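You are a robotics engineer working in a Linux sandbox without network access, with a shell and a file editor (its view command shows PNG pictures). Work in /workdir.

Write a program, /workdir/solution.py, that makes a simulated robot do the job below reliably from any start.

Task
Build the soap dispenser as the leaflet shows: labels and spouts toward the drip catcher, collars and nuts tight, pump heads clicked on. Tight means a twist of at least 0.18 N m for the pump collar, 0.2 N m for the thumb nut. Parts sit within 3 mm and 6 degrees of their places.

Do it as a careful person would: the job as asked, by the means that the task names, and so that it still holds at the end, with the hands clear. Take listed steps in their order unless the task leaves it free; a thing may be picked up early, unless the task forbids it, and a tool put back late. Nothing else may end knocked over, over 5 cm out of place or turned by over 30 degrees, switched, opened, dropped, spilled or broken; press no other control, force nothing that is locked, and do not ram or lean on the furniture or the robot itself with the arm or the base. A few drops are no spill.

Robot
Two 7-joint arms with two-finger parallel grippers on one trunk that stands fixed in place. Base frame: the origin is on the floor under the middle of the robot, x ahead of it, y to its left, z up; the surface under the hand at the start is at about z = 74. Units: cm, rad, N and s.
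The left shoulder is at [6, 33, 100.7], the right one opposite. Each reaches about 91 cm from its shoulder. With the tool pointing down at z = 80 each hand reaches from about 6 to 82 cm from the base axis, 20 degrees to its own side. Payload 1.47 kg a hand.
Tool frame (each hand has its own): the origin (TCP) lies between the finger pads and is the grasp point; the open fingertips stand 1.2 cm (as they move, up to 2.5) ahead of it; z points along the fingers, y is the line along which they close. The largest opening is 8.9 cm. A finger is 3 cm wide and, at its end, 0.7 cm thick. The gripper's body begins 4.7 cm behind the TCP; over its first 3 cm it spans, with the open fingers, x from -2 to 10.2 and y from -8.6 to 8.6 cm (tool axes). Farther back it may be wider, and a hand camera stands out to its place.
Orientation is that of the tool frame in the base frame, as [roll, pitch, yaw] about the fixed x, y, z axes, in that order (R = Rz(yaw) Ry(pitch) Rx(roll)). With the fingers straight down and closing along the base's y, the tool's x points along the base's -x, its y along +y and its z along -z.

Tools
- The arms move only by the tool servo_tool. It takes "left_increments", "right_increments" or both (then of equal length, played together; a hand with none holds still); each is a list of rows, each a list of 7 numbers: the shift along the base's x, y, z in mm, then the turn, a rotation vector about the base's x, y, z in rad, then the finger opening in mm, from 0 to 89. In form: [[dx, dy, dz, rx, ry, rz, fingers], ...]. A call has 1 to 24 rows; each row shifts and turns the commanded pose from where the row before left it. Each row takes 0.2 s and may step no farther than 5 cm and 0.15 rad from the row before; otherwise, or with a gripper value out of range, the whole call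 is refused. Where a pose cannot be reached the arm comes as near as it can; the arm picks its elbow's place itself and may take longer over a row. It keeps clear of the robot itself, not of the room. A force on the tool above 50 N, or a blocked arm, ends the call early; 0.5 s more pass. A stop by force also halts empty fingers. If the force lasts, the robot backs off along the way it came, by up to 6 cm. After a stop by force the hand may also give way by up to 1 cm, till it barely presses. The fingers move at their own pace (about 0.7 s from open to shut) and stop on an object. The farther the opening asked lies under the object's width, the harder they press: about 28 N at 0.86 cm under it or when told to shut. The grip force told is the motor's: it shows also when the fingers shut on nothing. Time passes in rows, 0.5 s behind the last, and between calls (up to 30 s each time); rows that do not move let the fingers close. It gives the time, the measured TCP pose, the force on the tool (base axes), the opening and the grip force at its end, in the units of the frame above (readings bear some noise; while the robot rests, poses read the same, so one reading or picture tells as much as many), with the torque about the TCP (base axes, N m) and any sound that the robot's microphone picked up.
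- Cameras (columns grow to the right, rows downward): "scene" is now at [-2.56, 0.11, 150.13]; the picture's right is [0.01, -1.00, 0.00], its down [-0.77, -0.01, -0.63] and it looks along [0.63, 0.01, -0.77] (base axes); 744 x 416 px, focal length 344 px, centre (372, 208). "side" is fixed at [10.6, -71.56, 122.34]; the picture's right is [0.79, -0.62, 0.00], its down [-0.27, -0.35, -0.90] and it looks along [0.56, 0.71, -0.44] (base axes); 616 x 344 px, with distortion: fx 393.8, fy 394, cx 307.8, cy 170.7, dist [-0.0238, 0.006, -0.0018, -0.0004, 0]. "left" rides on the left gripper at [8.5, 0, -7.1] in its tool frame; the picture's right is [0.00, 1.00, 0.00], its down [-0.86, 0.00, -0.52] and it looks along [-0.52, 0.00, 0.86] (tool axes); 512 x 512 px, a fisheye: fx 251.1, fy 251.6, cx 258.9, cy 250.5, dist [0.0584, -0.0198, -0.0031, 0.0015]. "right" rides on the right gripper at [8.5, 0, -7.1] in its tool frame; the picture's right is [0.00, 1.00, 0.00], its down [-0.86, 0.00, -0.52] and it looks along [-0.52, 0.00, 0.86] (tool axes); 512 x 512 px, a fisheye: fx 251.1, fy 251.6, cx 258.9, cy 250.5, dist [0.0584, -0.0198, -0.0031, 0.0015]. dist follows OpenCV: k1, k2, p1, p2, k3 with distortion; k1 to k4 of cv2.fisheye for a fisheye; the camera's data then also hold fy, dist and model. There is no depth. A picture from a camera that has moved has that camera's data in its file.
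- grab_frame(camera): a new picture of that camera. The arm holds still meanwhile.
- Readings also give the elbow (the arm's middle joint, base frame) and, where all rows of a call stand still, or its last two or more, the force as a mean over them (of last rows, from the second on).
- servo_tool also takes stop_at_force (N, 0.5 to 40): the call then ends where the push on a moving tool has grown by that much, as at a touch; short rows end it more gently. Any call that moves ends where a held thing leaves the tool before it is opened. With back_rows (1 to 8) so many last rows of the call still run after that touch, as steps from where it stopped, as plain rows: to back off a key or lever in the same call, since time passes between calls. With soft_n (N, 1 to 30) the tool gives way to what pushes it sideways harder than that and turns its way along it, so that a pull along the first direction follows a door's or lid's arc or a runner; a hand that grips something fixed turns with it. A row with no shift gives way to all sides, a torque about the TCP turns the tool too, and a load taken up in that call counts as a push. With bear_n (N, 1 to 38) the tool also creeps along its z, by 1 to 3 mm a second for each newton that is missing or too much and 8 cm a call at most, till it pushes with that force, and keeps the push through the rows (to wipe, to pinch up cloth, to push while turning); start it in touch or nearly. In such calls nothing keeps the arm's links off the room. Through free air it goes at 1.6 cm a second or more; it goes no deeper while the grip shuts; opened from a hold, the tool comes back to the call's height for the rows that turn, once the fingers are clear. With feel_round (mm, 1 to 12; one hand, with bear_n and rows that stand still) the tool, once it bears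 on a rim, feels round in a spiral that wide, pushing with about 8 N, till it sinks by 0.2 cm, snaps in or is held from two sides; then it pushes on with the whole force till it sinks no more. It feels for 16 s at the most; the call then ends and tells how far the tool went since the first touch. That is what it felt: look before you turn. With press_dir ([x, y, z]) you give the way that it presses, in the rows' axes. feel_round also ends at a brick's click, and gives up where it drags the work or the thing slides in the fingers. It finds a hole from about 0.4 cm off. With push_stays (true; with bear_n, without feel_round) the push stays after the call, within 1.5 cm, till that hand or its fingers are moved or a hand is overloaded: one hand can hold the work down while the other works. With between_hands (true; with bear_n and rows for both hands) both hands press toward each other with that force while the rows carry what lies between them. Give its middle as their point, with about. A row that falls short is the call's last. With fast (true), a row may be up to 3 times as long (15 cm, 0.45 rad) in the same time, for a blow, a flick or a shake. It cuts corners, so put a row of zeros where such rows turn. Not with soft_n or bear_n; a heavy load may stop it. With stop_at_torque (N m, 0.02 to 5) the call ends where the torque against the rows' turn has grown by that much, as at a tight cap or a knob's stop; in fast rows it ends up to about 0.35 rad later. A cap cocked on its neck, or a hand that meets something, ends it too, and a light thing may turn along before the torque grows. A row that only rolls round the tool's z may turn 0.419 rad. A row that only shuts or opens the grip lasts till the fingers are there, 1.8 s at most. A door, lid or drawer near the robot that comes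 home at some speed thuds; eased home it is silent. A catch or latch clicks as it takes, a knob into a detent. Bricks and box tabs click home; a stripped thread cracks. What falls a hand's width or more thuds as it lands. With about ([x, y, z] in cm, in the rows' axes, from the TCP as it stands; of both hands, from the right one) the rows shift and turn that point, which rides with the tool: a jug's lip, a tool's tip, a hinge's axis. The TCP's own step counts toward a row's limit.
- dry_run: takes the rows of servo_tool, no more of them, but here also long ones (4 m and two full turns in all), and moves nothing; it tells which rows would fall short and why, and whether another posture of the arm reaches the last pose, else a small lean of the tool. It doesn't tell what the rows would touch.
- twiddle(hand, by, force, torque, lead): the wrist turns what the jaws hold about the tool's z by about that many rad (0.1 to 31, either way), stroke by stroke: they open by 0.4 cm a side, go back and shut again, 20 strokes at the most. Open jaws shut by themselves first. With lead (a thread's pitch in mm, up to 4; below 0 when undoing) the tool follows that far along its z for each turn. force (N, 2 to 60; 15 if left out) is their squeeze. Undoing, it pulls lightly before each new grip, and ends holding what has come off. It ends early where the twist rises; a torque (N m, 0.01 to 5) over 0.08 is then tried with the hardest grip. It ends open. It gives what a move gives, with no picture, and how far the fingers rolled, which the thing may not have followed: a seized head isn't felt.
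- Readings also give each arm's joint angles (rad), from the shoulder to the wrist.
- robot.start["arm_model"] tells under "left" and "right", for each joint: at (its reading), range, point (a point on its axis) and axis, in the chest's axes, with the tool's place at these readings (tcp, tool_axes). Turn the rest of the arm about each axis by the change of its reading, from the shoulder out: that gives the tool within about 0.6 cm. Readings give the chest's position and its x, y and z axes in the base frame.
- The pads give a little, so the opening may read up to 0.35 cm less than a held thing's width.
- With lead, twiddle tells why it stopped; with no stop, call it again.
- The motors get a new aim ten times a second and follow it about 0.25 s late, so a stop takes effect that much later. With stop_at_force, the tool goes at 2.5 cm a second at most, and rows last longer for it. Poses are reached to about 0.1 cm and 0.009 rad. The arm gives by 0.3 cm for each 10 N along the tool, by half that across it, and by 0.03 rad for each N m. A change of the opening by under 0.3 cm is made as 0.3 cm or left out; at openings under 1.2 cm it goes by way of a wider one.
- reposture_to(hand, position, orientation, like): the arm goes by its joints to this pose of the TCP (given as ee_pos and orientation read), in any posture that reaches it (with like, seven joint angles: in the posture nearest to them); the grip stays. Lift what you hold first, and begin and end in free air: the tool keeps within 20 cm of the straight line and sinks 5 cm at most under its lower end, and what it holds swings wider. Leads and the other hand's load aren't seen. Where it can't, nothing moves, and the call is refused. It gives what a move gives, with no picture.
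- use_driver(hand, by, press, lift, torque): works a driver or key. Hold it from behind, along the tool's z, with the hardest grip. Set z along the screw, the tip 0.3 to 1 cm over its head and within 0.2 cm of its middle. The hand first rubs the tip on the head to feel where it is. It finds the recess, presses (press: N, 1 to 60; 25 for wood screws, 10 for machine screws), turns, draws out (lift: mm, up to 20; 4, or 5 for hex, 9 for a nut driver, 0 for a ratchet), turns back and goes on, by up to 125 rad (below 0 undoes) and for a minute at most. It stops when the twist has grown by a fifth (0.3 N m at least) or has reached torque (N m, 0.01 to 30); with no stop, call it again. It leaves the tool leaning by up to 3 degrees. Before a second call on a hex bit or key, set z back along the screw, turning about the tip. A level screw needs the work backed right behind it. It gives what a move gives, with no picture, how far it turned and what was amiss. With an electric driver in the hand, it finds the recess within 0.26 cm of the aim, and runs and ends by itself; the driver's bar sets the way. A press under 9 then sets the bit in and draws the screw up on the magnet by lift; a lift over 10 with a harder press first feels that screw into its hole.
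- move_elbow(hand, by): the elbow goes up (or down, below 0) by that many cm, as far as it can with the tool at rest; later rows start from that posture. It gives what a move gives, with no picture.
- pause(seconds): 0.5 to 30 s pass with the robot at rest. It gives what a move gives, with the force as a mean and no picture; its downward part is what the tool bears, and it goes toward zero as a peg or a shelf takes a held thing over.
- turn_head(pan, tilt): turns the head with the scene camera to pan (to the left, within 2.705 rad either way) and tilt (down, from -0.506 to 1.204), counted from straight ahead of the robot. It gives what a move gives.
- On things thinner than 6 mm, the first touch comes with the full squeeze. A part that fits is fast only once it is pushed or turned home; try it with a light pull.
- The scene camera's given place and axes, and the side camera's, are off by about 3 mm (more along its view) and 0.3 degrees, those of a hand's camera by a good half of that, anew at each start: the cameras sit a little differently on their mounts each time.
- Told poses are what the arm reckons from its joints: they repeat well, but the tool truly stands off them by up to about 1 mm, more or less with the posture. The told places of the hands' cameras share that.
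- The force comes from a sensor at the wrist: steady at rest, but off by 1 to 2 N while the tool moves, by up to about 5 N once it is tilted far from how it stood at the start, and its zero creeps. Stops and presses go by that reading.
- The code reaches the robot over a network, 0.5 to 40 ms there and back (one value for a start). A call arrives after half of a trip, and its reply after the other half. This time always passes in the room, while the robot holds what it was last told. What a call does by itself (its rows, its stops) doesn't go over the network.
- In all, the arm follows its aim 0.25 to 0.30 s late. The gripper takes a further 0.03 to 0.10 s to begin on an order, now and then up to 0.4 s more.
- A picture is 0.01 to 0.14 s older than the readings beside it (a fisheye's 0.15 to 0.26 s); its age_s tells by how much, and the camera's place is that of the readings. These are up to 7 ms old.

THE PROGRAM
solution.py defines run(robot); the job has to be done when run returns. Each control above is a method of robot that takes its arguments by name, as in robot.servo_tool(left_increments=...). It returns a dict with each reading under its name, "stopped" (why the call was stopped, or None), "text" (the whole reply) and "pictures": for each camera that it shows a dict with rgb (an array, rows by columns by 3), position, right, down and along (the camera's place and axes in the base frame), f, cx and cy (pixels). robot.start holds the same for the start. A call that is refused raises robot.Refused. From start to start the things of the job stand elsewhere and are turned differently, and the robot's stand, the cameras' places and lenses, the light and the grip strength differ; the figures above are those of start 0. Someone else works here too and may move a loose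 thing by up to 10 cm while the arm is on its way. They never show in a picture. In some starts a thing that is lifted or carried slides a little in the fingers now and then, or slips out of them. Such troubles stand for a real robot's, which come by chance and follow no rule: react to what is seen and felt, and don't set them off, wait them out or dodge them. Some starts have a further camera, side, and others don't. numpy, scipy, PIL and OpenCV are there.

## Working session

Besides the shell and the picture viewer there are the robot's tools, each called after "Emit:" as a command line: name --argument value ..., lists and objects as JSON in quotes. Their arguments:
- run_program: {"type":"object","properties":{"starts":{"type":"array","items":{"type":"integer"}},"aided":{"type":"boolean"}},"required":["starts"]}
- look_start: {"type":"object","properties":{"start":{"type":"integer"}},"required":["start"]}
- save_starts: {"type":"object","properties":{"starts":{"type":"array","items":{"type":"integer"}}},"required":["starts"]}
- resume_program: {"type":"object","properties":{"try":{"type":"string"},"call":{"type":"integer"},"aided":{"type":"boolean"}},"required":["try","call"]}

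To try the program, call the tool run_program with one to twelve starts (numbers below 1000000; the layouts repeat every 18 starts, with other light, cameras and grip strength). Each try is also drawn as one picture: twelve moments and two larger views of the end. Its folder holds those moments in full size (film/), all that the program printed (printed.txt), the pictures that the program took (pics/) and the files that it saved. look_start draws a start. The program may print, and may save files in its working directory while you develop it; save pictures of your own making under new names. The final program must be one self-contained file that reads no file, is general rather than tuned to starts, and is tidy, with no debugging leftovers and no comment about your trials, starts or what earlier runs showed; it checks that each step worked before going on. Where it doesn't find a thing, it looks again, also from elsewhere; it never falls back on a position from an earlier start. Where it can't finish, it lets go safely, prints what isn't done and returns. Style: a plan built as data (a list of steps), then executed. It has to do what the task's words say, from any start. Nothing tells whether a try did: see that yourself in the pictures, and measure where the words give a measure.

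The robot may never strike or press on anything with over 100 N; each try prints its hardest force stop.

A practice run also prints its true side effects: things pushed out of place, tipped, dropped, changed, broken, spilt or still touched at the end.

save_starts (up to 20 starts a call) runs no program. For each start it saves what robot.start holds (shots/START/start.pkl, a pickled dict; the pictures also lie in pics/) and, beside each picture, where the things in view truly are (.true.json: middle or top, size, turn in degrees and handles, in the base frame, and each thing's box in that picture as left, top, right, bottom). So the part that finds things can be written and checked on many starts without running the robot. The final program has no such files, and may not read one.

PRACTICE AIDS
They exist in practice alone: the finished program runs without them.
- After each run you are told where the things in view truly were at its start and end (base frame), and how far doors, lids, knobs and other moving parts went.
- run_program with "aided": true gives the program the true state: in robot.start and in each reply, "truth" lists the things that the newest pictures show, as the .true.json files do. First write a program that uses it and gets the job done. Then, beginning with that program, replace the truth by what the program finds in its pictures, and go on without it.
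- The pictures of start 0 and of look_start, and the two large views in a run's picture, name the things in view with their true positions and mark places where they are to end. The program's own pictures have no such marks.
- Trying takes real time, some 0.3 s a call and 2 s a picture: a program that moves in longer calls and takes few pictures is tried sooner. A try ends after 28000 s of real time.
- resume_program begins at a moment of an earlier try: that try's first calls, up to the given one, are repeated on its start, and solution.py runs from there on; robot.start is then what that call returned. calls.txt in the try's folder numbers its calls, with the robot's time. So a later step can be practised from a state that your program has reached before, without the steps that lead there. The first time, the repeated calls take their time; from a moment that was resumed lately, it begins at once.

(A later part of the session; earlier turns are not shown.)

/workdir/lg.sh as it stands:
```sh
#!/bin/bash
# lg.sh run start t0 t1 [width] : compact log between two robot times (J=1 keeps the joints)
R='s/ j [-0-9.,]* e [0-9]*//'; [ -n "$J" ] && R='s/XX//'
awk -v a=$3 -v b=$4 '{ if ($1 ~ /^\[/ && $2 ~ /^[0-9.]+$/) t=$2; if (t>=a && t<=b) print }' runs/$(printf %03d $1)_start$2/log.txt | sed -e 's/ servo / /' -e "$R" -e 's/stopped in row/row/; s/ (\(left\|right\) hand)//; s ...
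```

Emit:
run_program --starts '[12,13,102,103,104,105,106,107,108,109,110,111]' --aided true

```text
start 12: the program ran to its end; ended at 2090 s after 753 calls; force stops 0; side effects: none; picture: runs/032_start12/film.png
truly, at the start (base frame, cm): shampoo bottle middle [77.1, 40.9, 79.5], turned -136.0 degrees; pump tube middle [80.0, -27.3, 81.3], turned 55.0 degrees; conditioner bottle middle [75.2, 28.8, 79.5], turned 118.0 degrees; pump tube middle [76.8, -31.8, 81.3], turned 55.0 degrees; body wash bottle middle [78.7, -2.6, 79.5], turned -99.0 degrees; pump tube middle [73.6, -36.3, 81.3], turned 55.0 degrees; lock bar middle [63.4, 38.8, 74.4], turned 98.0 degrees; drip catcher middle [50.1, 1.7, 74.8], turned 101.0 degrees; pump collar middle [54.8, -18.5, 75.2], turned 89.0 degrees; pump head middle [45.8, -18.4, 75.4], turned -91.0 degrees; pump collar middle [54.7, -24.9, 75.2], turned 89.0 degrees; pump head middle [45.7, -24.8, 75.4], turned -91.0 degrees; pump collar middle [54.7, -31.3, 75.2], turned 89.0 degrees; pump head middle [45.7, -31.2, 75.4], turned -91.0 degrees; thumb nut middle [53.6, -37.0, 75.1], turned 89.0 degrees; thumb nut middle [45.6, -36.9, 75.1], turned 89.0 degrees
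truly, at the end (base frame, cm): shampoo bottle middle [73.9, -5.6, 80.7], turned -106.0 degrees; pump tube middle [71.9, -13.1, 83.8], turned 54.0 degrees; conditioner bottle middle [71.9, -12.8, 81.0], turned -106.0 degrees; pump tube middle [69.9, -19.1, 83.4], turned 69.0 degrees; body wash bottle middle [69.9, -19.1, 80.7], turned -106.0 degrees; pump tube middle [73.8, -5.7, 83.4], turned 69.0 degrees; lock bar middle [69.8, -0.4, 77.3], turned 74.0 degrees; drip catcher middle [65.9, -10.6, 76.0], turned 74.0 degrees; pump collar middle [73.9, -5.6, 85.9], turned 87.0 degrees; pump head middle [45.8, -18.4, 75.4], turned -91.0 degrees; pump collar middle [71.8, -13.3, 86.2], turned 89.0 degrees; pump head middle [45.7, -24.8, 75.4], turned -91.0 degrees; pump collar middle [69.9, -19.1, 85.9], turned 72.0 degrees; pump head middle [45.7, -31.2, 75.4], turned -91.0 degrees; thumb nut middle [53.6, -37.0, 75.1], turned 89.0 degrees; thumb nut middle [45.6, -36.9, 75.1], turned 89.0 degrees
299 the body wash bottle see that the drip catcher is still seated
803 the lock bar - it slipped out of the fingers
891 the lock bar - the lock bar isn't to be seen
2082 the lock bar Stopped: the lock bar isn't to be seen
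2090 the lock bar Not done: put the lock bar in place; put the right thumb nut
cpu 305

start 13: the program ran to its end; ended at 1312 s after 395 calls; force stops 0; side effects: none; picture: runs/032_start13/film.png
truly, at the start (base frame, cm): shampoo bottle middle [46.4, 35.7, 79.5], turned 32.0 degrees; pump tube middle [78.3, -13.7, 81.3], turned 86.0 degrees; conditioner bottle middle [77.4, 36.3, 79.5], turned -85.0 degrees; pump tube middle [77.9, -19.2, 81.3], turned 86.0 degrees; body wash bottle middle [72.4, 26.2, 79.5], turned -100.0 degrees; pump tube middle [77.6, -24.7, 81.3], turned 86.0 degrees; lock bar middle [63.6, 36.2, 74.4], turned -92.0 degrees; drip catcher middle [44.8, 23.3, 74.8], turned -180.0 degrees; pump collar middle [63.0, -23.0, 75.2], turned 80.0 degrees; pump head middle [54.1, -21.5, 75.4], turned -100.0 degrees; pump collar middle [61.9, -29.3, 75.2], turned 80.0 degrees; pump head middle [53.0, -27.8, 75.4], turned -100.0 degrees; pump collar middle [60.8, -35.7, 75.2], turned 80.0 degrees; pump head middle [51.9, -34.1, 75.4], turned -100.0 degrees; thumb nut middle [58.9, -41.1, 75.1], turned 80.0 degrees; thumb nut middle [51.0, -39.7, 75.1], turned 80.0 degrees
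truly, at the end (base frame, cm): shampoo bottle middle [65.0, 12.0, 80.7], turned -89.0 degrees; pump tube middle [65.0, -2.0, 83.4], turned 102.0 degrees; conditioner bottle middle [65.0, 5.0, 80.7], turned -89.0 degrees; pump tube middle [65.0, 5.1, 83.4], turned 102.0 degrees; body wash bottle middle [65.0, -1.9, 80.7], turned -89.0 degrees; pump tube middle [65.0, 12.1, 83.4], turned 118.0 degrees; lock bar middle [65.1, 5.1, 85.0], turned -90.0 degrees; drip catcher middle [58.9, 5.0, 76.0], turned 90.0 degrees; pump collar middle [65.0, -1.9, 85.9], turned 42.0 degrees; pump head middle [63.0, -2.0, 90.0], turned -90.0 degrees; pump collar middle [65.0, 5.0, 85.9], turned 93.0 degrees; pump head middle [63.0, 12.1, 90.0], turned -90.0 degrees; pump collar middle [65.0, 12.0, 85.9], turned 109.0 degrees; pump head middle [63.0, 5.1, 90.0], turned -90.0 degrees; thumb nut middle [65.0, -7.5, 86.1], turned 33.0 degrees; thumb nut middle [65.0, 17.5, 86.1], turned 14.0 degrees
110 the drip catcher - it slipped out of the fingers
277 the body wash bottle see that the drip catcher is still seated
1312 the spout of the body  The dispenser is built.
cpu 40

start 102: the program ran to its end; ended at 1374 s after 413 calls; force stops 0; side effects: none; picture: runs/032_start102/film.png
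truly, at the start (base frame, cm): shampoo bottle middle [77.1, 40.9, 79.5], turned -136.0 degrees; pump tube middle [80.0, -27.3, 81.3], turned 55.0 degrees; conditioner bottle middle [75.2, 28.8, 79.5], turned 118.0 degrees; pump tube middle [76.8, -31.8, 81.3], turned 55.0 degrees; body wash bottle middle [78.7, -2.6, 79.5], turned -99.0 degrees; pump tube middle [73.6, -36.3, 81.3], turned 55.0 degrees; lock bar middle [63.4, 38.8, 74.4], turned 98.0 degrees; drip catcher middle [50.1, 1.7, 74.8], turned 101.0 degrees; pump collar middle [54.8, -18.5, 75.2], turned 89.0 degrees; pump head middle [45.8, -18.4, 75.4], turned -91.0 degrees; pump collar middle [54.7, -24.9, 75.2], turned 89.0 degrees; pump head middle [45.7, -24.8, 75.4], turned -91.0 degrees; pump collar middle [54.7, -31.3, 75.2], turned 89.0 degrees; pump head middle [45.7, -31.2, 75.4], turned -91.0 degrees; thumb nut middle [53.6, -37.0, 75.1], turned 89.0 degrees; thumb nut middle [45.6, -36.9, 75.1], turned 89.0 degrees
truly, at the end (base frame, cm): shampoo bottle middle [70.0, 7.0, 80.7], turned -89.0 degrees; pump tube middle [70.0, 0.1, 83.4], turned 75.0 degrees; conditioner bottle middle [70.0, 0.1, 80.7], turned -89.0 degrees; pump tube middle [70.0, -6.9, 83.4], turned 86.0 degrees; body wash bottle middle [70.0, -7.0, 80.7], turned -89.0 degrees; pump tube middle [70.0, 7.1, 83.4], turned 86.0 degrees; lock bar middle [69.9, 0.0, 85.0], turned 90.0 degrees; drip catcher middle [63.9, 0.0, 76.0], turned 90.0 degrees; pump collar middle [70.0, 7.0, 85.9], turned 128.0 degrees; pump head middle [68.0, 7.1, 90.0], turned -90.0 degrees; pump collar middle [70.0, 0.1, 85.9], turned 105.0 degrees; pump head middle [68.0, 0.1, 90.0], turned -90.0 degrees; pump collar middle [70.0, -7.0, 85.9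], turned 87.0 degrees; pump head middle [68.0, -6.9, 90.0], turned -90.0 degrees; thumb nut middle [70.0, -12.5, 86.1], turned 46.0 degrees; thumb nut middle [70.0, 12.5, 86.1], turned 19.0 degrees
293 the body wash bottle see that the drip catcher is still seated
1374 the spout of the body  The dispenser is built.
cpu 42

start 103: the program ran to its end; ended at 1275 s after 378 calls; force stops 0; side effects: none; picture: runs/032_start103/film.png
truly, at the start (base frame, cm): shampoo bottle middle [46.4, 35.7, 79.5], turned 32.0 degrees; pump tube middle [78.3, -13.7, 81.3], turned 86.0 degrees; conditioner bottle middle [77.4, 36.3, 79.5], turned -85.0 degrees; pump tube middle [77.9, -19.2, 81.3], turned 86.0 degrees; body wash bottle middle [72.4, 26.2, 79.5], turned -100.0 degrees; pump tube middle [77.6, -24.7, 81.3], turned 86.0 degrees; lock bar middle [63.6, 36.2, 74.4], turned -92.0 degrees; drip catcher middle [44.8, 23.3, 74.8], turned -180.0 degrees; pump collar middle [63.0, -23.0, 75.2], turned 80.0 degrees; pump head middle [54.1, -21.5, 75.4], turned -100.0 degrees; pump collar middle [61.9, -29.3, 75.2], turned 80.0 degrees; pump head middle [53.0, -27.8, 75.4], turned -100.0 degrees; pump collar middle [60.8, -35.7, 75.2], turned 80.0 degrees; pump head middle [51.9, -34.1, 75.4], turned -100.0 degrees; thumb nut middle [58.9, -41.1, 75.1], turned 80.0 degrees; thumb nut middle [51.0, -39.7, 75.1], turned 80.0 degrees
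truly, at the end (base frame, cm): shampoo bottle middle [65.0, 12.0, 80.7], turned -89.0 degrees; pump tube middle [65.0, -2.0, 83.4], turned 102.0 degrees; conditioner bottle middle [65.0, 5.0, 80.7], turned -89.0 degrees; pump tube middle [65.0, 5.0, 83.4], turned 103.0 degrees; body wash bottle middle [65.0, -1.9, 80.7], turned -90.0 degrees; pump tube middle [65.0, 12.1, 83.4], turned 119.0 degrees; lock bar middle [65.0, 5.0, 85.0], turned -90.0 degrees; drip catcher middle [58.9, 5.1, 76.0], turned 90.0 degrees; pump collar middle [65.0, -1.9, 85.9], turned 37.0 degrees; pump head middle [63.0, -2.0, 90.0], turned -90.0 degrees; pump collar middle [65.0, 5.0, 85.9], turned 110.0 degrees; pump head middle [63.0, 12.1, 90.0], turned -91.0 degrees; pump collar middle [65.0, 12.0, 85.9], turned 111.0 degrees; pump head middle [63.0, 5.1, 90.0], turned -91.0 degrees; thumb nut middle [65.0, -7.5, 86.1], turned 31.0 degrees; thumb nut middle [65.0, 17.5, 86.1], turned 20.0 degrees
252 the body wash bottle see that the drip catcher is still seated
1274 the spout of the body  The dispenser is built.
cpu 38

start 104: the program ran to its end; ended at 1486 s after 466 calls; force stops 0; side effects: none; picture: runs/032_start104/film.png
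truly, at the start (base frame, cm): shampoo bottle middle [84.9, 27.6, 79.5], turned 107.0 degrees; pump tube middle [70.9, -28.8, 81.3], turned 73.0 degrees; conditioner bottle middle [82.3, 36.1, 79.5], turned 97.0 degrees; pump tube middle [69.3, -34.1, 81.3], turned 73.0 degrees; body wash bottle middle [47.9, -7.5, 79.5], turned 73.0 degrees; pump tube middle [67.8, -39.3, 81.3], turned 73.0 degrees; lock bar middle [43.8, 37.8, 74.4], turned 18.0 degrees; drip catcher middle [36.0, 21.2, 74.8], turned 179.0 degrees; pump collar middle [52.6, -22.7, 75.2], turned 105.0 degrees; pump head middle [43.9, -25.0, 75.4], turned -75.0 degrees; pump collar middle [54.3, -28.8, 75.2], turned 105.0 degrees; pump head middle [45.6, -31.2, 75.4], turned -75.0 degrees; pump collar middle [55.9, -35.0, 75.2], turned 105.0 degrees; pump head middle [47.2, -37.4, 75.4], turned -75.0 degrees; thumb nut middle [56.4, -40.8, 75.1], turned 105.0 degrees; thumb nut middle [48.7, -42.9, 75.1], turned 105.0 degrees
truly, at the end (base frame, cm): shampoo bottle middle [64.9, 7.1, 80.7], turned -89.0 degrees; pump tube middle [65.0, -7.0, 83.4], turned 90.0 degrees; conditioner bottle middle [64.9, 0.1, 80.7], turned -90.0 degrees; pump tube middle [64.9, 0.1, 83.4], turned 104.0 degrees; body wash bottle middle [64.9, -7.0, 80.7], turned -89.0 degrees; pump tube middle [64.9, 7.0, 83.4], turned 107.0 degrees; lock bar middle [64.9, -0.1, 85.0], turned -90.0 degrees; drip catcher middle [58.8, 0.1, 76.0], turned 90.0 degrees; pump collar middle [64.9, -7.0, 85.9], turned 111.0 degrees; pump head middle [63.0, -7.0, 90.0], turned -90.0 degrees; pump collar middle [64.9, 7.1, 85.9], turned 126.0 degrees; pump head middle [62.9, 7.0, 90.1], turned -90.0 degrees; pump collar middle [64.9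, 0.1, 85.9], turned 123.0 degrees; pump head middle [62.9, 0.1, 90.0], turned -90.0 degrees; thumb nut middle [64.9, -12.5, 86.1], turned 47.0 degrees; thumb nut middle [64.9, 12.5, 86.1], turned -10.0 degrees
346 the body wash bottle see that the drip catcher is still seated
816 the lock bar - it slipped out of the fingers
847 the lock bar - it slipped out of the fingers
1128 the left thumb nut - it slipped out of the fingers
1485 the spout of the body  The dispenser is built.
cpu 51

start 105: the program ran to its end; ended at 1342 s after 387 calls; force stops 0; side effects: none; picture: runs/032_start105/film.png
truly, at the start (base frame, cm): shampoo bottle middle [78.2, 12.0, 79.5], turned 31.0 degrees; pump tube middle [73.6, -25.2, 81.3], turned 89.0 degrees; conditioner bottle middle [78.1, -6.1, 79.5], turned 124.0 degrees; pump tube middle [73.4, -30.6, 81.3], turned 89.0 degrees; body wash bottle middle [73.1, 23.3, 79.5], turned -126.0 degrees; pump tube middle [73.3, -36.1, 81.3], turned 89.0 degrees; lock bar middle [47.9, 20.9, 74.4], turned -103.0 degrees; drip catcher middle [74.6, 41.0, 74.8], turned 138.0 degrees; pump collar middle [60.7, -21.3, 75.2], turned 98.0 degrees; pump head middle [51.8, -22.6, 75.4], turned -82.0 degrees; pump collar middle [61.6, -27.6, 75.2], turned 98.0 degrees; pump head middle [52.7, -28.9, 75.4], turned -82.0 degrees; pump collar middle [62.6, -34.0, 75.2], turned 98.0 degrees; pump head middle [53.7, -35.3, 75.4], turned -82.0 degrees; thumb nut middle [62.4, -39.7, 75.1], turned 98.0 degrees; thumb nut middle [54.5, -40.9, 75.1], turned 98.0 degrees
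truly, at the end (base frame, cm): shampoo bottle middle [65.0, 7.1, 80.7], turned -90.0 degrees; pump tube middle [65.0, -6.9, 83.4], turned 103.0 degrees; conditioner bottle middle [65.0, 0.1, 80.7], turned -89.0 degrees; pump tube middle [65.0, 0.1, 83.4], turned 105.0 degrees; body wash bottle middle [65.0, -6.9, 80.7], turned -90.0 degrees; pump tube middle [65.0, 7.1, 83.4], turned 119.0 degrees; lock bar middle [65.0, 0.0, 85.0], turned -90.0 degrees; drip catcher middle [58.9, 0.0, 76.0], turned 90.0 degrees; pump collar middle [65.0, -6.9, 85.9], turned 97.0 degrees; pump head middle [63.0, -6.9, 90.0], turned -90.0 degrees; pump collar middle [65.0, 7.1, 85.9], turned 127.0 degrees; pump head middle [63.0, 7.1, 90.0], turned -90.0 degrees; pump collar middle [65.0, 0.1, 85.9], turned 109.0 degrees; pump head middle [63.0, 0.1, 90.0], turned -90.0 degrees; thumb nut middle [65.0, -12.5, 86.1], turned 30.0 degrees; thumb nut middle [65.0, 12.5, 86.1], turned 34.0 degrees
293 the body wash bottle see that the drip catcher is still seated
1342 the spout of the body  The dispenser is built.
cpu 41

start 106: the program ran to its end; ended at 1315 s after 393 calls; force stops 0; side effects: none; picture: runs/032_start106/film.png
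truly, at the start (base frame, cm): shampoo bottle middle [74.1, 43.5, 79.5], turned -98.0 degrees; pump tube middle [74.5, -21.8, 81.3], turned 105.0 degrees; conditioner bottle middle [44.4, 7.7, 79.5], turned -82.0 degrees; pump tube middle [75.9, -27.1, 81.3], turned 105.0 degrees; body wash bottle middle [37.2, 17.5, 79.5], turned -130.0 degrees; pump tube middle [77.4, -32.4, 81.3], turned 105.0 degrees; lock bar middle [78.3, 21.9, 74.4], turned -95.0 degrees; drip catcher middle [56.3, 50.1, 74.8], turned -167.0 degrees; pump collar middle [60.6, -21.6, 75.2], turned 89.0 degrees; pump head middle [51.6, -21.5, 75.4], turned -91.0 degrees; pump collar middle [60.5, -28.0, 75.2], turned 89.0 degrees; pump head middle [51.5, -27.9, 75.4], turned -91.0 degrees; pump collar middle [60.5, -34.4, 75.2], turned 89.0 degrees; pump head middle [51.5, -34.3, 75.4], turned -91.0 degrees; thumb nut middle [59.4, -40.1, 75.1], turned 89.0 degrees; thumb nut middle [51.4, -40.0, 75.1], turned 89.0 degrees
truly, at the end (base frame, cm): shampoo bottle middle [65.0, 12.1, 80.7], turned -90.0 degrees; pump tube middle [65.0, 12.0, 83.4], turned 158.0 degrees; conditioner bottle middle [65.0, 5.1, 80.7], turned -89.0 degrees; pump tube middle [64.9, 5.1, 83.4], turned 139.0 degrees; body wash bottle middle [65.0, -1.9, 80.7], turned -89.0 degrees; pump tube middle [65.0, -2.0, 83.4], turned 134.0 degrees; lock bar middle [65.0, 4.9, 85.0], turned -90.0 degrees; drip catcher middle [58.8, 5.0, 76.0], turned 90.0 degrees; pump collar middle [65.0, -1.9, 85.9], turned 103.0 degrees; pump head middle [63.0, 11.9, 90.1], turned -88.0 degrees; pump collar middle [65.0, 12.1, 85.9], turned 122.0 degrees; pump head middle [63.0, 5.1, 90.1], turned -91.0 degrees; pump collar middle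 [65.0, 5.1, 85.9], turned 93.0 degrees; pump head middle [63.1, -1.9, 90.0], turned -91.0 degrees; thumb nut middle [65.0, 17.5, 86.1], turned 24.0 degrees; thumb nut middle [65.0, -7.5, 86.1], turned 46.0 degrees
250 the body wash bottle see that the drip catcher is still seated
1314 the spout of the body  The dispenser is built.
cpu 40

start 107: the program ran to its end; ended at 1333 s after 385 calls; force stops 0; side effects: none; picture: runs/032_start107/film.png
truly, at the start (base frame, cm): shampoo bottle middle [53.1, 40.6, 79.5], turned 148.0 degrees; pump tube middle [67.6, -30.1, 81.3], turned 88.0 degrees; conditioner bottle middle [78.9, 11.7, 79.5], turned 54.0 degrees; pump tube middle [67.5, -35.6, 81.3], turned 88.0 degrees; body wash bottle middle [87.0, 25.6, 79.5], turned -125.0 degrees; pump tube middle [67.3, -41.1, 81.3], turned 88.0 degrees; lock bar middle [65.6, 31.0, 74.4], turned -72.0 degrees; drip catcher middle [46.0, 7.5, 74.8], turned 98.0 degrees; pump collar middle [53.9, -20.6, 75.2], turned 95.0 degrees; pump head middle [44.9, -21.4, 75.4], turned -85.0 degrees; pump collar middle [54.5, -26.9, 75.2], turned 95.0 degrees; pump head middle [45.5, -27.7, 75.4], turned -85.0 degrees; pump collar middle [55.0, -33.3, 75.2], turned 95.0 degrees; pump head middle [46.1, -34.1, 75.4], turned -85.0 degrees; thumb nut middle [54.6, -39.1, 75.1], turned 95.0 degrees; thumb nut middle [46.6, -39.8, 75.1], turned 95.0 degrees
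truly, at the end (base frame, cm): shampoo bottle middle [70.0, 7.0, 80.7], turned -90.0 degrees; pump tube middle [70.0, -7.0, 83.4], turned 103.0 degrees; conditioner bottle middle [70.0, 0.0, 80.7], turned -89.0 degrees; pump tube middle [70.0, 7.0, 83.4], turned 118.0 degrees; body wash bottle middle [70.0, -7.0, 80.7], turned -90.0 degrees; pump tube middle [70.0, 0.1, 83.4], turned 119.0 degrees; lock bar middle [70.0, -0.1, 85.0], turned -90.0 degrees; drip catcher middle [63.9, 0.0, 76.0], turned 90.0 degrees; pump collar middle [70.0, -7.0, 85.9], turned 53.0 degrees; pump head middle [68.0, 7.0, 90.0], turned -90.0 degrees; pump collar middle [70.0, 0.0, 85.9], turned 98.0 degrees; pump head middle [68.0, 0.1, 90.0], turned -90.0 degrees; pump collar middle [70.0, 7.0, 85.9], turned 108.0 degrees; pump head middle [68.0, -7.0, 90.0], turned -90.0 degrees; thumb nut middle [70.0, 12.5, 86.1], turned 30.0 degrees; thumb nut middle [70.0, -12.5, 86.1], turned 55.0 degrees
273 the body wash bottle see that the drip catcher is still seated
1332 the spout of the body  The dispenser is built.
cpu 38

start 108: the program ran to its end; ended at 1440 s after 451 calls; force stops 0; side effects: none; picture: runs/032_start108/film.png
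truly, at the start (base frame, cm): shampoo bottle middle [80.2, 10.4, 79.5], turned 24.0 degrees; pump tube middle [76.1, -29.1, 81.3], turned 56.0 degrees; conditioner bottle middle [71.3, 22.7, 79.5], turned 49.0 degrees; pump tube middle [73.0, -33.7, 81.3], turned 56.0 degrees; body wash bottle middle [47.8, -1.3, 79.5], turned 4.0 degrees; pump tube middle [69.9, -38.2, 81.3], turned 56.0 degrees; lock bar middle [59.1, 32.4, 74.4], turned -90.0 degrees; drip catcher middle [43.5, 22.2, 74.8], turned -63.0 degrees; pump collar middle [58.3, -21.5, 75.2], turned 92.0 degrees; pump head middle [49.3, -21.9, 75.4], turned -88.0 degrees; pump collar middle [58.6, -27.9, 75.2], turned 92.0 degrees; pump head middle [49.6, -28.3, 75.4], turned -88.0 degrees; pump collar middle [58.8, -34.3, 75.2], turned 92.0 degrees; pump head middle [49.8, -34.7, 75.4], turned -88.0 degrees; thumb nut middle [58.0, -40.0, 75.1], turned 92.0 degrees; thumb nut middle [50.0, -40.4, 75.1], turned 92.0 degrees
truly, at the end (base frame, cm): shampoo bottle middle [70.0, 7.0, 80.7], turned -90.0 degrees; pump tube middle [70.0, 0.1, 83.4], turned 73.0 degrees; conditioner bottle middle [70.0, 0.0, 80.7], turned -89.0 degrees; pump tube middle [70.0, -7.0, 83.4], turned 83.0 degrees; body wash bottle middle [70.0, -7.0, 80.7], turned -90.0 degrees; pump tube middle [70.0, 7.1, 83.4], turned 87.0 degrees; lock bar middle [69.9, 0.1, 85.0], turned -90.0 degrees; drip catcher middle [63.9, 0.0, 76.0], turned -90.0 degrees; pump collar middle [70.0, -7.0, 85.9], turned 113.0 degrees; pump head middle [68.0, 7.1, 90.0], turned -90.0 degrees; pump collar middle [70.0, 7.0, 85.9], turned 105.0 degrees; pump head middle [68.0, 0.1, 90.1], turned -90.0 degrees; pump collar middle [70.0, 0.0, 85.9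], turned 107.0 degrees; pump head middle [68.0, -7.0, 90.0], turned -90.0 degrees; thumb nut middle [70.0, 12.5, 86.1], turned 33.0 degrees; thumb nut middle [69.9, -12.5, 86.1], turned 48.0 degrees
274 the conditioner bottle - the conditioner doesn't go down to its seat
389 the body wash bottle see that the drip catcher is still seated
1440 the spout of the body  The dispenser is built.
cpu 38

start 109: the program ran to its end; ended at 1379 s after 400 calls; force stops 0; side effects: none; picture: runs/032_start109/film.png
truly, at the start (base frame, cm): shampoo bottle middle [68.9, 18.2, 79.5], turned -87.0 degrees; pump tube middle [73.4, -34.0, 81.3], turned 82.0 degrees; conditioner bottle middle [47.1, 16.5, 79.5], turned 42.0 degrees; pump tube middle [72.6, -39.4, 81.3], turned 82.0 degrees; body wash bottle middle [63.9, 31.6, 79.5], turned -16.0 degrees; pump tube middle [71.9, -44.9, 81.3], turned 82.0 degrees; lock bar middle [77.2, -2.6, 74.4], turned -104.0 degrees; drip catcher middle [34.9, -3.7, 74.8], turned 124.0 degrees; pump collar middle [57.4, -37.8, 75.2], turned 64.0 degrees; pump head middle [49.3, -33.9, 75.4], turned -116.0 degrees; pump collar middle [54.7, -43.5, 75.2], turned 64.0 degrees; pump head middle [46.5, -39.6, 75.4], turned -116.0 degrees; pump collar middle [51.9, -49.3, 75.2], turned 64.0 degrees; pump head middle [43.8, -45.4, 75.4], turned -116.0 degrees; thumb nut middle [48.5, -54.0, 75.1], turned 64.0 degrees; thumb nut middle [41.3, -50.5, 75.1], turned 64.0 degrees
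truly, at the end (base frame, cm): shampoo bottle middle [65.0, -3.0, 80.7], turned -89.0 degrees; pump tube middle [65.1, -3.0, 83.4], turned 114.0 degrees; conditioner bottle middle [65.0, -10.0, 80.7], turned -90.0 degrees; pump tube middle [64.9, -10.0, 83.4], turned 113.0 degrees; body wash bottle middle [65.0, -16.9, 80.7], turned -90.0 degrees; pump tube middle [65.0, -16.9, 83.4], turned 94.0 degrees; lock bar middle [65.1, -10.0, 85.0], turned -90.0 degrees; drip catcher middle [58.9, -10.1, 76.0], turned 90.0 degrees; pump collar middle [65.0, -16.9, 85.9], turned 28.0 degrees; pump head middle [63.0, -16.9, 90.0], turned -90.0 degrees; pump collar middle [65.0, -3.0, 85.9], turned 95.0 degrees; pump head middle [62.9, -10.0, 90.0], turned -90.0 degrees; pump collar middle [65.0, -10.0, 85.9], turned 83.0 degrees; pump head middle [63.0, -3.0, 90.0], turned -91.0 degrees; thumb nut middle [65.0, -22.5, 86.1], turned 30.0 degrees; thumb nut middle [65.0, 2.5, 86.1], turned 32.0 degrees
293 the body wash bottle see that the drip catcher is still seated
777 the lock bar - it slipped out of the fingers
784 the lock bar - things have moved
1379 the spout of the body  The dispenser is built.
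cpu 52

start 110: the program ran to its end; ended at 1304 s after 374 calls; force stops 0; side effects: none; picture: runs/032_start110/film.png
truly, at the start (base frame, cm): shampoo bottle middle [77.8, 27.5, 79.5], turned -18.0 degrees; pump tube middle [71.5, -21.3, 81.3], turned 76.0 degrees; conditioner bottle middle [75.0, 3.8, 79.5], turned 68.0 degrees; pump tube middle [70.2, -26.6, 81.3], turned 76.0 degrees; body wash bottle middle [41.7, 25.5, 79.5], turned -58.0 degrees; pump tube middle [68.9, -32.0, 81.3], turned 76.0 degrees; lock bar middle [58.2, 30.2, 74.4], turned -59.0 degrees; drip catcher middle [43.8, 3.5, 74.8], turned -79.0 degrees; pump collar middle [57.3, -23.4, 75.2], turned 79.0 degrees; pump head middle [48.5, -21.6, 75.4], turned -101.0 degrees; pump collar middle [56.1, -29.6, 75.2], turned 79.0 degrees; pump head middle [47.3, -27.9, 75.4], turned -101.0 degrees; pump collar middle [54.9, -35.9, 75.2], turned 79.0 degrees; pump head middle [46.0, -34.2, 75.4], turned -101.0 degrees; thumb nut middle [52.8, -41.3, 75.1], turned 79.0 degrees; thumb nut middle [45.0, -39.8, 75.1], turned 79.0 degrees
truly, at the end (base frame, cm): shampoo bottle middle [65.0, 7.1, 80.7], turned -90.0 degrees; pump tube middle [65.0, -6.9, 83.4], turned 87.0 degrees; conditioner bottle middle [65.0, 0.0, 80.7], turned -90.0 degrees; pump tube middle [65.0, 0.1, 83.4], turned 90.0 degrees; body wash bottle middle [65.0, -6.9, 80.7], turned -90.0 degrees; pump tube middle [65.0, 7.1, 83.4], turned 106.0 degrees; lock bar middle [65.0, 0.1, 85.0], turned -90.0 degrees; drip catcher middle [58.9, 0.0, 76.0], turned -90.0 degrees; pump collar middle [65.0, -6.9, 85.9], turned 52.0 degrees; pump head middle [62.9, -6.9, 89.9], turned -90.0 degrees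; pump collar middle [65.0, 7.1, 85.9], turned 99.0 degrees; pump head middle [63.0, 7.1, 90.0], turned -90.0 degrees; pump collar middle [65.0, 0.0, 85.9], turned 90.0 degrees; pump head middle [63.0, 0.1, 90.0], turned -91.0 degrees; thumb nut middle [65.0, -12.5, 86.1], turned 30.0 degrees; thumb nut middle [65.0, 12.5, 86.1], turned 31.0 degrees
260 the body wash bottle see that the drip catcher is still seated
1304 the spout of the body  The dispenser is built.
cpu 39

start 111: the program ran to its end; ended at 1343 s after 390 calls; force stops 0; side effects: none; picture: runs/032_start111/film.png
truly, at the start (base frame, cm): shampoo bottle middle [81.7, 29.4, 79.5], turned 29.0 degrees; pump tube middle [68.7, -15.7, 81.3], turned 96.0 degrees; conditioner bottle middle [66.9, 26.4, 79.5], turned 152.0 degrees; pump tube middle [69.2, -21.2, 81.3], turned 96.0 degrees; body wash bottle middle [75.3, 1.8, 79.5], turned -134.0 degrees; pump tube middle [69.8, -26.7, 81.3], turned 96.0 degrees; lock bar middle [57.6, 38.2, 74.4], turned -87.0 degrees; drip catcher middle [36.4, 18.4, 74.8], turned 82.0 degrees; pump collar middle [58.3, -16.1, 75.2], turned 88.0 degrees; pump head middle [49.3, -15.8, 75.4], turned -92.0 degrees; pump collar middle [58.0, -22.5, 75.2], turned 88.0 degrees; pump head middle [49.0, -22.2, 75.4], turned -92.0 degrees; pump collar middle [57.8, -28.9, 75.2], turned 88.0 degrees; pump head middle [48.8, -28.6, 75.4], turned -92.0 degrees; thumb nut middle [56.6, -34.6, 75.1], turned 88.0 degrees; thumb nut middle [48.6, -34.3, 75.1], turned 88.0 degrees
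truly, at the end (base frame, cm): shampoo bottle middle [65.0, 12.1, 80.7], turned -90.0 degrees; pump tube middle [65.0, 12.1, 83.4], turned 127.0 degrees; conditioner bottle middle [65.0, 5.0, 80.7], turned -90.0 degrees; pump tube middle [65.1, 5.0, 83.4], turned 111.0 degrees; body wash bottle middle [65.0, -1.9, 80.7], turned -90.0 degrees; pump tube middle [65.0, -1.9, 83.4], turned 111.0 degrees; lock bar middle [65.0, 5.1, 85.0], turned -90.0 degrees; drip catcher middle [59.0, 5.1, 76.0], turned 90.0 degrees; pump collar middle [65.0, -1.9, 85.9], turned 101.0 degrees; pump head middle [63.0, -1.9, 90.0], turned -90.0 degrees; pump collar middle [65.0, 12.1, 85.9], turned 117.0 degrees; pump head middle [63.0, 12.1, 90.1], turned -89.0 degrees; pump collar middle [65.0, 5.0, 85.9], turned 93.0 degrees; pump head middle [63.1, 5.0, 90.1], turned -91.0 degrees; thumb nut middle [65.0, 17.5, 86.1], turned 14.0 degrees; thumb nut middle [65.0, -7.5, 86.1], turned 43.0 degrees
293 the body wash bottle see that the drip catcher is still seated
1342 the spout of the body  The dispenser is built.
cpu 40
```

```bash
cd /workdir; ./lg.sh 32 12 755 850 220 | head -70; grep -n -i "bar" runs/032_start12/calls.txt | head -3
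```

```text
768.5 r twidd n0 by=15 lead=3 torq=0.25 p 70.01,-6.98,87.97 a -2.9,0.1,-0 F 0.5,0,0 w 4.92 fingers rolled: 12.654 strokes: 7 stopped: the twist at the wrist rose to the torque asked for
771.1 r n10  p 70.01,-6.94,94.94 a -2.9,0.3,0.1 F 0.4,-0.2,0 w 4.92
  look v079 right
   confirm pump collar m0.79 s0.86 (70.00,-6.99,85.00 y0.0 t0.0) -> (70.00,-7.02,85.00 y0.0 t0.0) TRUE [70.0, -7.0] z[85.0, 86.7] y179.0 t0
   base m0.70 s0.40 (70.06,-0.02,74.00 y0.1 t0.0)
## 771.1 put the lock bar in place
   plan lock bar 0.0s 1.4 l True (70.00,0.01,84.55 y0.0 t0.0) [-82.   8.   0.] -90
776.3 r n22  p 42.03,-45.97,105.99 a 0,14.8,0.1 F 0.4,-0.1,0.1 w 4.92
781.6 l n24  p 62.46,45.8,83.58 a -82.1,7.9,-0.1 F -0.1,0,0 w 6.32
  look v080 left
   pin lock bar True m0.96 s0.85 (63.43,38.75,74.00 y7.7 t0.0) TRUE [63.4, 38.8] z[74.0, 74.9] y-172.0 t0
783.2 l n5  p 62.48,45.76,82.62 a -82.1,7.9,-0.1 F -0.1,0,-0.1 w 6.32
788.6 l n24 stop=6 p 62.43,45.77,76.7 a -82.1,7.9,-0.1 F -0.1,0,0 w 6.32
789.5 l n2 stop=6 p 62.41,45.79,76.62 a -82.1,7.9,-0.1 F -0.2,0,-0.1 w 6.32
   lower over 0.02 goal [62.49 45.73 76.6 ]
  look v081 left
   pin lock bar True m0.85 s0.72 (63.42,38.77,74.00 y7.7 t0.0) TRUE [63.4, 38.8] z[74.0, 74.9] y-172.0 t0
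790.9 l n3  p 62.4,45.8,76.63 a -82.4,7.8,-0.1 F -1,-0.3,0.7 w 5.0
  look v082 left
   pin lock bar True m0.84 s0.69 (63.40,38.76,74.00 y7.7 t0.0) TRUE [63.4, 38.7] z[74.0, 74.9] y-172.0 t0
793.3 l n9  p 62.45,45.74,83.6 a -82.4,7.9,-0.2 F -0.3,-0.2,-2.3 w 5.0
798.5 l n23  p 70.32,11.16,94.31 a -89,7.3,0.4 F 0.7,12.1,0.1 w 5.0
  look v083 left
   sinking BAR -0.09
   held lock bar  (70.53,4.08,91.62 y1.2 t0.7) TRUE [70.5, 4.4] z[89.6, 93.2] y-178.0 t5
801.0 l n9  p 70.1,7.09,94.27 a -89.6,8,-0.1 F 1.8,11.4,0.5 w 5.04
803.3 l n24 stop=5 p 69.55,5.97,89.68 a -91.7,8.6,-0.6 F -0.1,-0.2,0.1 w 0.0 row 10: the held thing left the tool
## 803.3   again: it slipped out of the fingers
804.7 l n3  p 69.6,5.94,89.67 a -91.7,8.5,-0.6 F -0.3,0,0 w 1.48
807.2 l n10  p 69.52,5.96,96.65 a -91.7,8.5,-0.5 F 0.2,0,0 w 1.48
811.6 l n19  p 72.16,0.42,95.49 a -26.3,31.3,-0 F -0.1,0.1,-0.2 w 1.48
813.3 l n3  p 72.16,0.42,95.5 a -26.3,31.3,-0 F 0,0.1,-0.2 w 8.88
  look v084 left
816.4 l n12  p 57.16,12.52,95.94 a -22,25.8,-0 F -0.1,-0.1,-0.1 w 8.88
  look v085 left
820.8 l n19  p 42.03,46.02,106 a 0.3,15,0 F -0.1,0,0 w 8.88
824.9 r n18  p 56.97,-14.72,95.94 a 19.8,25.3,0.3 F 0.3,0,0.2 w 4.92
826.5 r n3  p 56.97,-14.72,95.94 a 19.8,25.3,0.3 F 0.5,-0.1,0.2 w 8.88
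  look v086 right
   refind lock bar False  11s (69.36,-1.18,74.00 y0.0 t0.0) TRUE [69.8, -0.4] z[74.0, 80.6] y164.0 t12
841.9 r n18  p 41.99,-45.96,106 a 0.2,15,-0 F 0.5,-0.1,-0.1 w 8.88
845.3 l n14  p 63.64,33.89,103.85 a 0.9,26.4,0.2 F 0,0,0.1 w 8.88
  look v087 left
848.7 l n14  p 42.05,46.04,105.98 a 0.1,15,0.1 F 0,0.1,0.1 w 8.88
```

View /workdir/runs/032_start12/film.png

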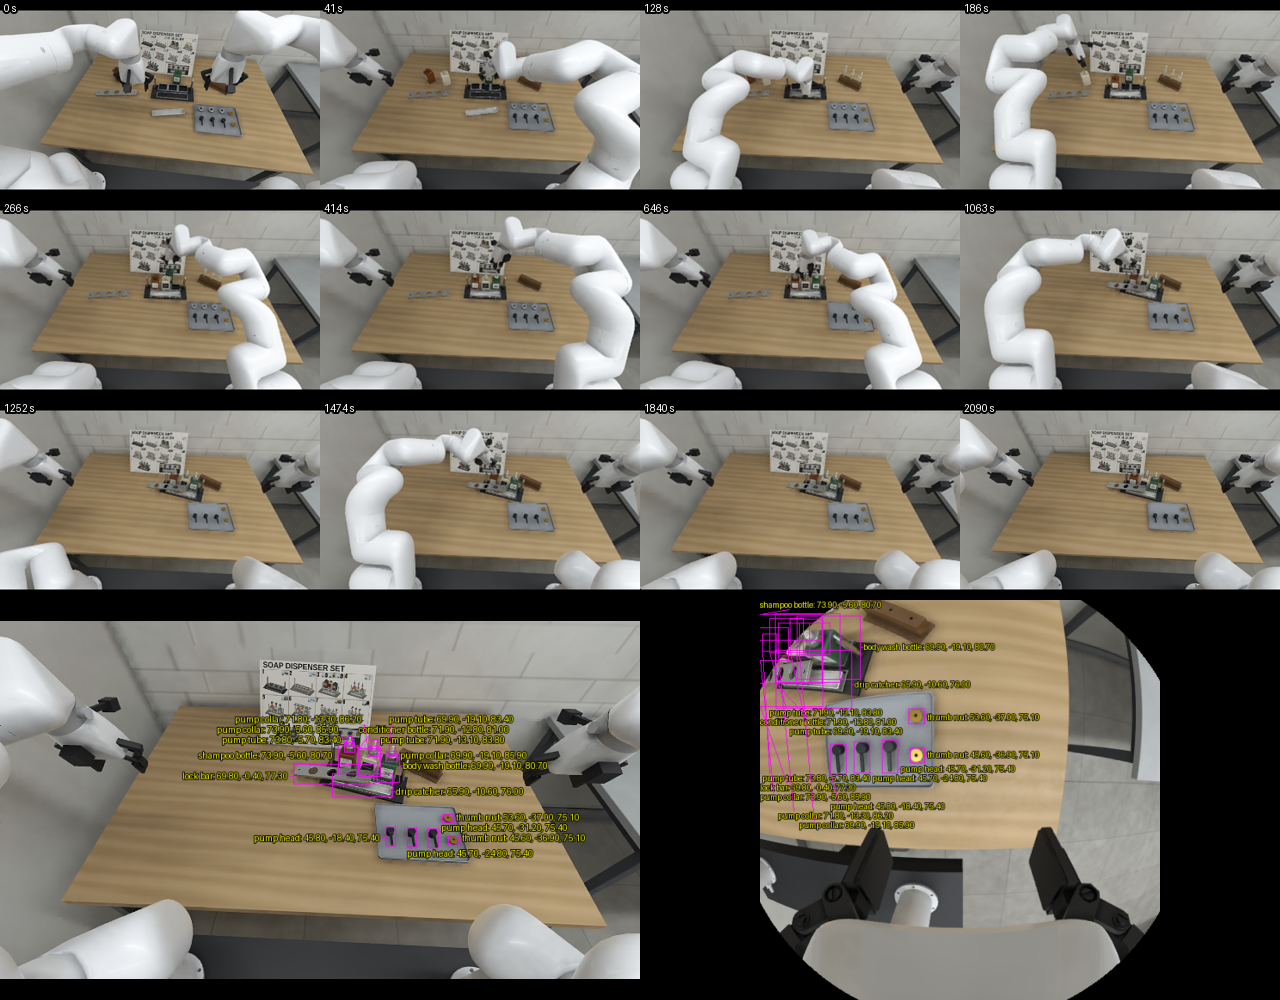

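```bash
cd /workdir && for r in 026 029 032; do for d in runs/${r}_start*; do grep -h -E "held lock bar|plan lock bar" $d/log.txt | tail -4 | sed -e 's/   plan lock bar [0-9.]*s//' -e 's/held lock bar//' | cut -c1-100 | tr '\n' '|' | sed "s|^|${d#runs/} |"; echo; done; done | sed -e 's/  */ /g' | cut -c1-330; cat debug.py | grep -n "held" | cut -c1-220
```

```text
029_start1 7.6 r False (50.00,18.00,74.00 y150.0 t0.0) [76. 25. -6.] 60| (48.48,15.47,77.99 y150.0 t0.2) TRUE [48.5, 15.4] z[78.0, 78.9] y-30.0 t0| 0.5 r True (65.02,-9.92,84.55 y-179.9 t0.0) [60. 0. -0.] 90| (65.03,-12.97,91.54 y-179.7 t0.1) TRUE [65.0, -13.1] z[91.5, 92.5] y0.0 t0|
029_start10 0.8 l True (65.04,5.03,84.55 y179.9 t0.0) [-94. 0. 0.] -90| 0.8 l True (65.04,5.03,84.55 y179.9 t0.0) [-94. 0. 0.] -90| (65.04,8.07,91.56 y180.0 t0.1) TRUE [65.0, 8.1] z[91.5, 92.5] y0.0 t0|
029_start12 1.4 l True (70.00,0.02,84.55 y0.0 t0.0) [-82. 8. 0.] -90| 1.4 l True (70.00,0.02,84.55 y0.0 t0.0) [-82. 8. 0.] -90| (70.02,2.96,91.55 y-0.2 t0.3) TRUE [70.0, 3.0] z[91.5, 92.5] y-180.0 t0|
029_start13 0.7 l True (65.01,5.03,84.55 y180.0 t0.0) [-92. 0. 0.] -90| 0.7 l True (65.01,5.03,84.55 y180.0 t0.0) [-92. 0. 0.] -90| (65.04,8.12,91.58 y179.8 t0.1) TRUE [65.1, 8.3] z[91.6, 92.5] y0.0 t0| (64.98,4.96,85.25 y179.8 t0.2) TRUE [65.0, 5.1] z[85.2, 86.2] y0.0 t0|
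029_start15 0.4 r True (65.04,-0.07,84.55 y179.8 t0.0) [77. 0. -0.] 90| 0.4 r True (65.04,-0.07,84.55 y179.8 t0.0) [77. 0. -0.] 90| (65.05,-3.09,91.54 y-179.8 t0.0) TRUE [64.9, -3.0] z[91.6, 92.5] y0.0 t0|
029_start16 6.0 l False (40.00,18.00,74.00 y150.0 t0.0) [-95. -0. 6.] -120| (41.51,20.56,77.95 y150.2 t0.1) TRUE [41.6, 20.6] z[78.0, 78.9] y-30.0 t0| 0.6 r True (64.89,4.99,84.55 y-179.9 t0.0) [60. 8. 0.] 90| (64.88,2.00,91.57 y-179.8 t0.1) TRUE [64.9, 2.0] z[91.5, 92.5] y0.0 t0|
029_start17 1.3 l True (69.91,0.03,84.55 y-0.1 t0.0) [-72. 8. 0.] -90| 1.3 l True (69.91,0.03,84.55 y-0.1 t0.0) [-72. 8. 0.] -90| (69.89,3.13,91.58 y-0.2 t0.0) TRUE [69.9, 3.1] z[91.6, 92.5] y0.0 t0|
029_start2 0.5 l True (64.93,-0.02,84.55 y-0.0 t0.0) [-59. 0. 0.] -90| 0.5 l True (64.93,-0.02,84.55 y-0.0 t0.0) [-59. 0. 0.] -90| (64.93,2.97,91.59 y0.0 t0.2) TRUE [64.9, 3.1] z[91.6, 92.5] y0.0 t0|
029_start3 0.7 l True (65.03,5.00,84.55 y-0.1 t0.0) [-87. 0. 0.] -90| 0.7 l True (65.03,5.00,84.55 y-0.1 t0.0) [-87. 0. 0.] -90| (65.06,8.04,91.50 y-0.3 t0.0) TRUE [65.1, 8.1] z[91.5, 92.4] y0.0 t0|
029_start7 1.9 l True (70.10,-4.93,84.55 y-0.0 t0.0) [-88. 8. 0.] -90| 1.9 l True (70.10,-4.93,84.55 y-0.0 t0.0) [-88. 8. 0.] -90| (70.03,-1.90,91.45 y0.0 t0.4) TRUE [69.9, -1.9] z[91.4, 92.4] y0.0 t0|
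029_start9 1.5 l True (69.89,0.07,84.55 y179.9 t0.0) [-92. 8. 0.] -90| 1.5 l True (69.89,0.07,84.55 y179.9 t0.0) [-92. 8. 0.] -90| (69.97,3.08,91.58 y179.8 t0.2) TRUE [70.0, 3.1] z[91.5, 92.6] y0.0 t0|
032_start102 1.4 l True (69.98,-0.03,84.55 y-0.1 t0.0) [-82. 8. -0.] -90| 1.4 l True (69.98,-0.03,84.55 y-0.1 t0.0) [-82. 8. -0.] -90| (69.96,3.03,91.50 y0.1 t0.1) TRUE [69.9, 3.1] z[91.5, 92.4] y-180.0 t0|
032_start103 0.7 l True (64.95,5.00,84.55 y180.0 t0.0) [-92. 0. 0.] -90| 0.7 l True (64.95,5.00,84.55 y180.0 t0.0) [-92. 0. 0.] -90| (64.95,7.98,91.56 y179.7 t0.1) TRUE [64.9, 8.0] z[91.5, 92.5] y0.0 t0|
032_start104 0.6 l True (64.94,0.01,84.55 y-0.0 t0.0) [18. 0. -0.] -90| 0.5 l True (64.94,0.01,84.55 y-0.0 t0.0) [-32. 0. 0.] -90| 0.8 l True (64.94,0.01,84.55 y-0.0 t0.0) [-32. 8. -0.] -90| (64.89,2.96,91.54 y0.1 t0.3) TRUE [64.9, 2.9] z[91.5, 92.5] y0.0 t180|
032_start105 0.4 r True (65.02,-0.00,84.55 y-179.9 t0.0) [77. 0. -0.] 90| 0.4 r True (65.02,-0.00,84.55 y-179.9 t0.0) [77. 0. -0.] 90| (65.02,-3.04,91.59 y179.9 t0.1) TRUE [65.0, -3.0] z[91.6, 92.5] y0.0 t0|
032_start106 6.1 l False (40.00,18.00,74.00 y150.0 t0.0) [-95. 0. 6.] -120| (41.52,20.46,78.06 y150.1 t0.0) TRUE [41.5, 20.5] z[78.0, 78.9] y-30.0 t0| 0.6 r True (65.05,5.02,84.55 y-179.9 t0.0) [60. 8. 0.] 90| (65.03,2.02,91.52 y-179.9 t0.3) TRUE [65.0, 2.0] z[91.5, 92.4] y0.0 t0|
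032_start107 1.3 l True (70.02,-0.03,84.55 y-0.1 t0.0) [-72. 8. -0.] -90| 1.3 l True (70.02,-0.03,84.55 y-0.1 t0.0) [-72. 8. -0.] -90| (70.06,2.91,91.57 y0.1 t0.2) TRUE [70.1, 2.9] z[91.5, 92.5] y0.0 t0|
032_start108 1.5 l True (69.96,-0.00,84.55 y-0.1 t0.0) [-90. 8. 0.] -90| 1.5 l True (69.96,-0.00,84.55 y-0.1 t0.0) [-90. 8. 0.] -90| (69.93,3.00,91.60 y-0.0 t0.2) TRUE [69.9, 3.1] z[91.6, 92.5] y0.0 t0|
032_start109 7.7 r False (50.00,18.00,74.00 y150.0 t0.0) [76. 25. -6.] 60| 8.8 r False (50.00,18.00,74.00 y150.0 t0.0) [76. 25. -6.] 60| 3.0 r True (65.03,-10.03,84.55 y180.0 t0.0) [74. 16. 0.] 90| (65.01,-13.01,91.57 y180.0 t0.1) TRUE [65.0, -13.0] z[91.5, 92.5] y0.0 t0|
032_start110 0.5 l True (64.93,-0.01,84.55 y-0.1 t0.0) [-59. 0. 0.] -90| 0.5 l True (64.93,-0.01,84.55 y-0.1 t0.0) [-59. 0. 0.] -90| (65.00,2.99,91.56 y-0.1 t0.2) TRUE [65.0, 3.1] z[91.5, 92.5] y0.0 t0|
032_start111 0.7 l True (65.02,5.10,84.55 y0.1 t0.0) [-87. 0. 0.] -90| 0.7 l True (65.02,5.10,84.55 y0.1 t0.0) [-87. 0. 0.] -90| (64.96,8.05,91.57 y0.2 t0.1) TRUE [65.0, 8.1] z[91.5, 92.5] y0.0 t0|
032_start12 1.4 l True (70.00,0.01,84.55 y0.0 t0.0) [-82. 8. 0.] -90| 1.4 l True (70.00,0.01,84.55 y0.0 t0.0) [-82. 8. 0.] -90| (70.53,4.08,91.62 y1.2 t0.7) TRUE [70.5, 4.4] z[89.6, 93.2] y-178.0 t5|
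032_start13 0.7 l True (65.01,5.03,84.55 y179.9 t0.0) [-92. 0. 0.] -90| 0.7 l True (65.01,5.03,84.55 y179.9 t0.0) [-92. 0. 0.] -90| (65.06,7.96,91.56 y-180.0 t0.1) TRUE [65.1, 8.1] z[91.5, 92.5] y0.0 t0|
64:_wrap(Builder, 'follow_slide', lambda o, t, b, v: _log('   held', b.hold.thing.name, 'SLID' if o else '', _fp(b.hold.thing.pose), _true(b.hold.thing)))
```

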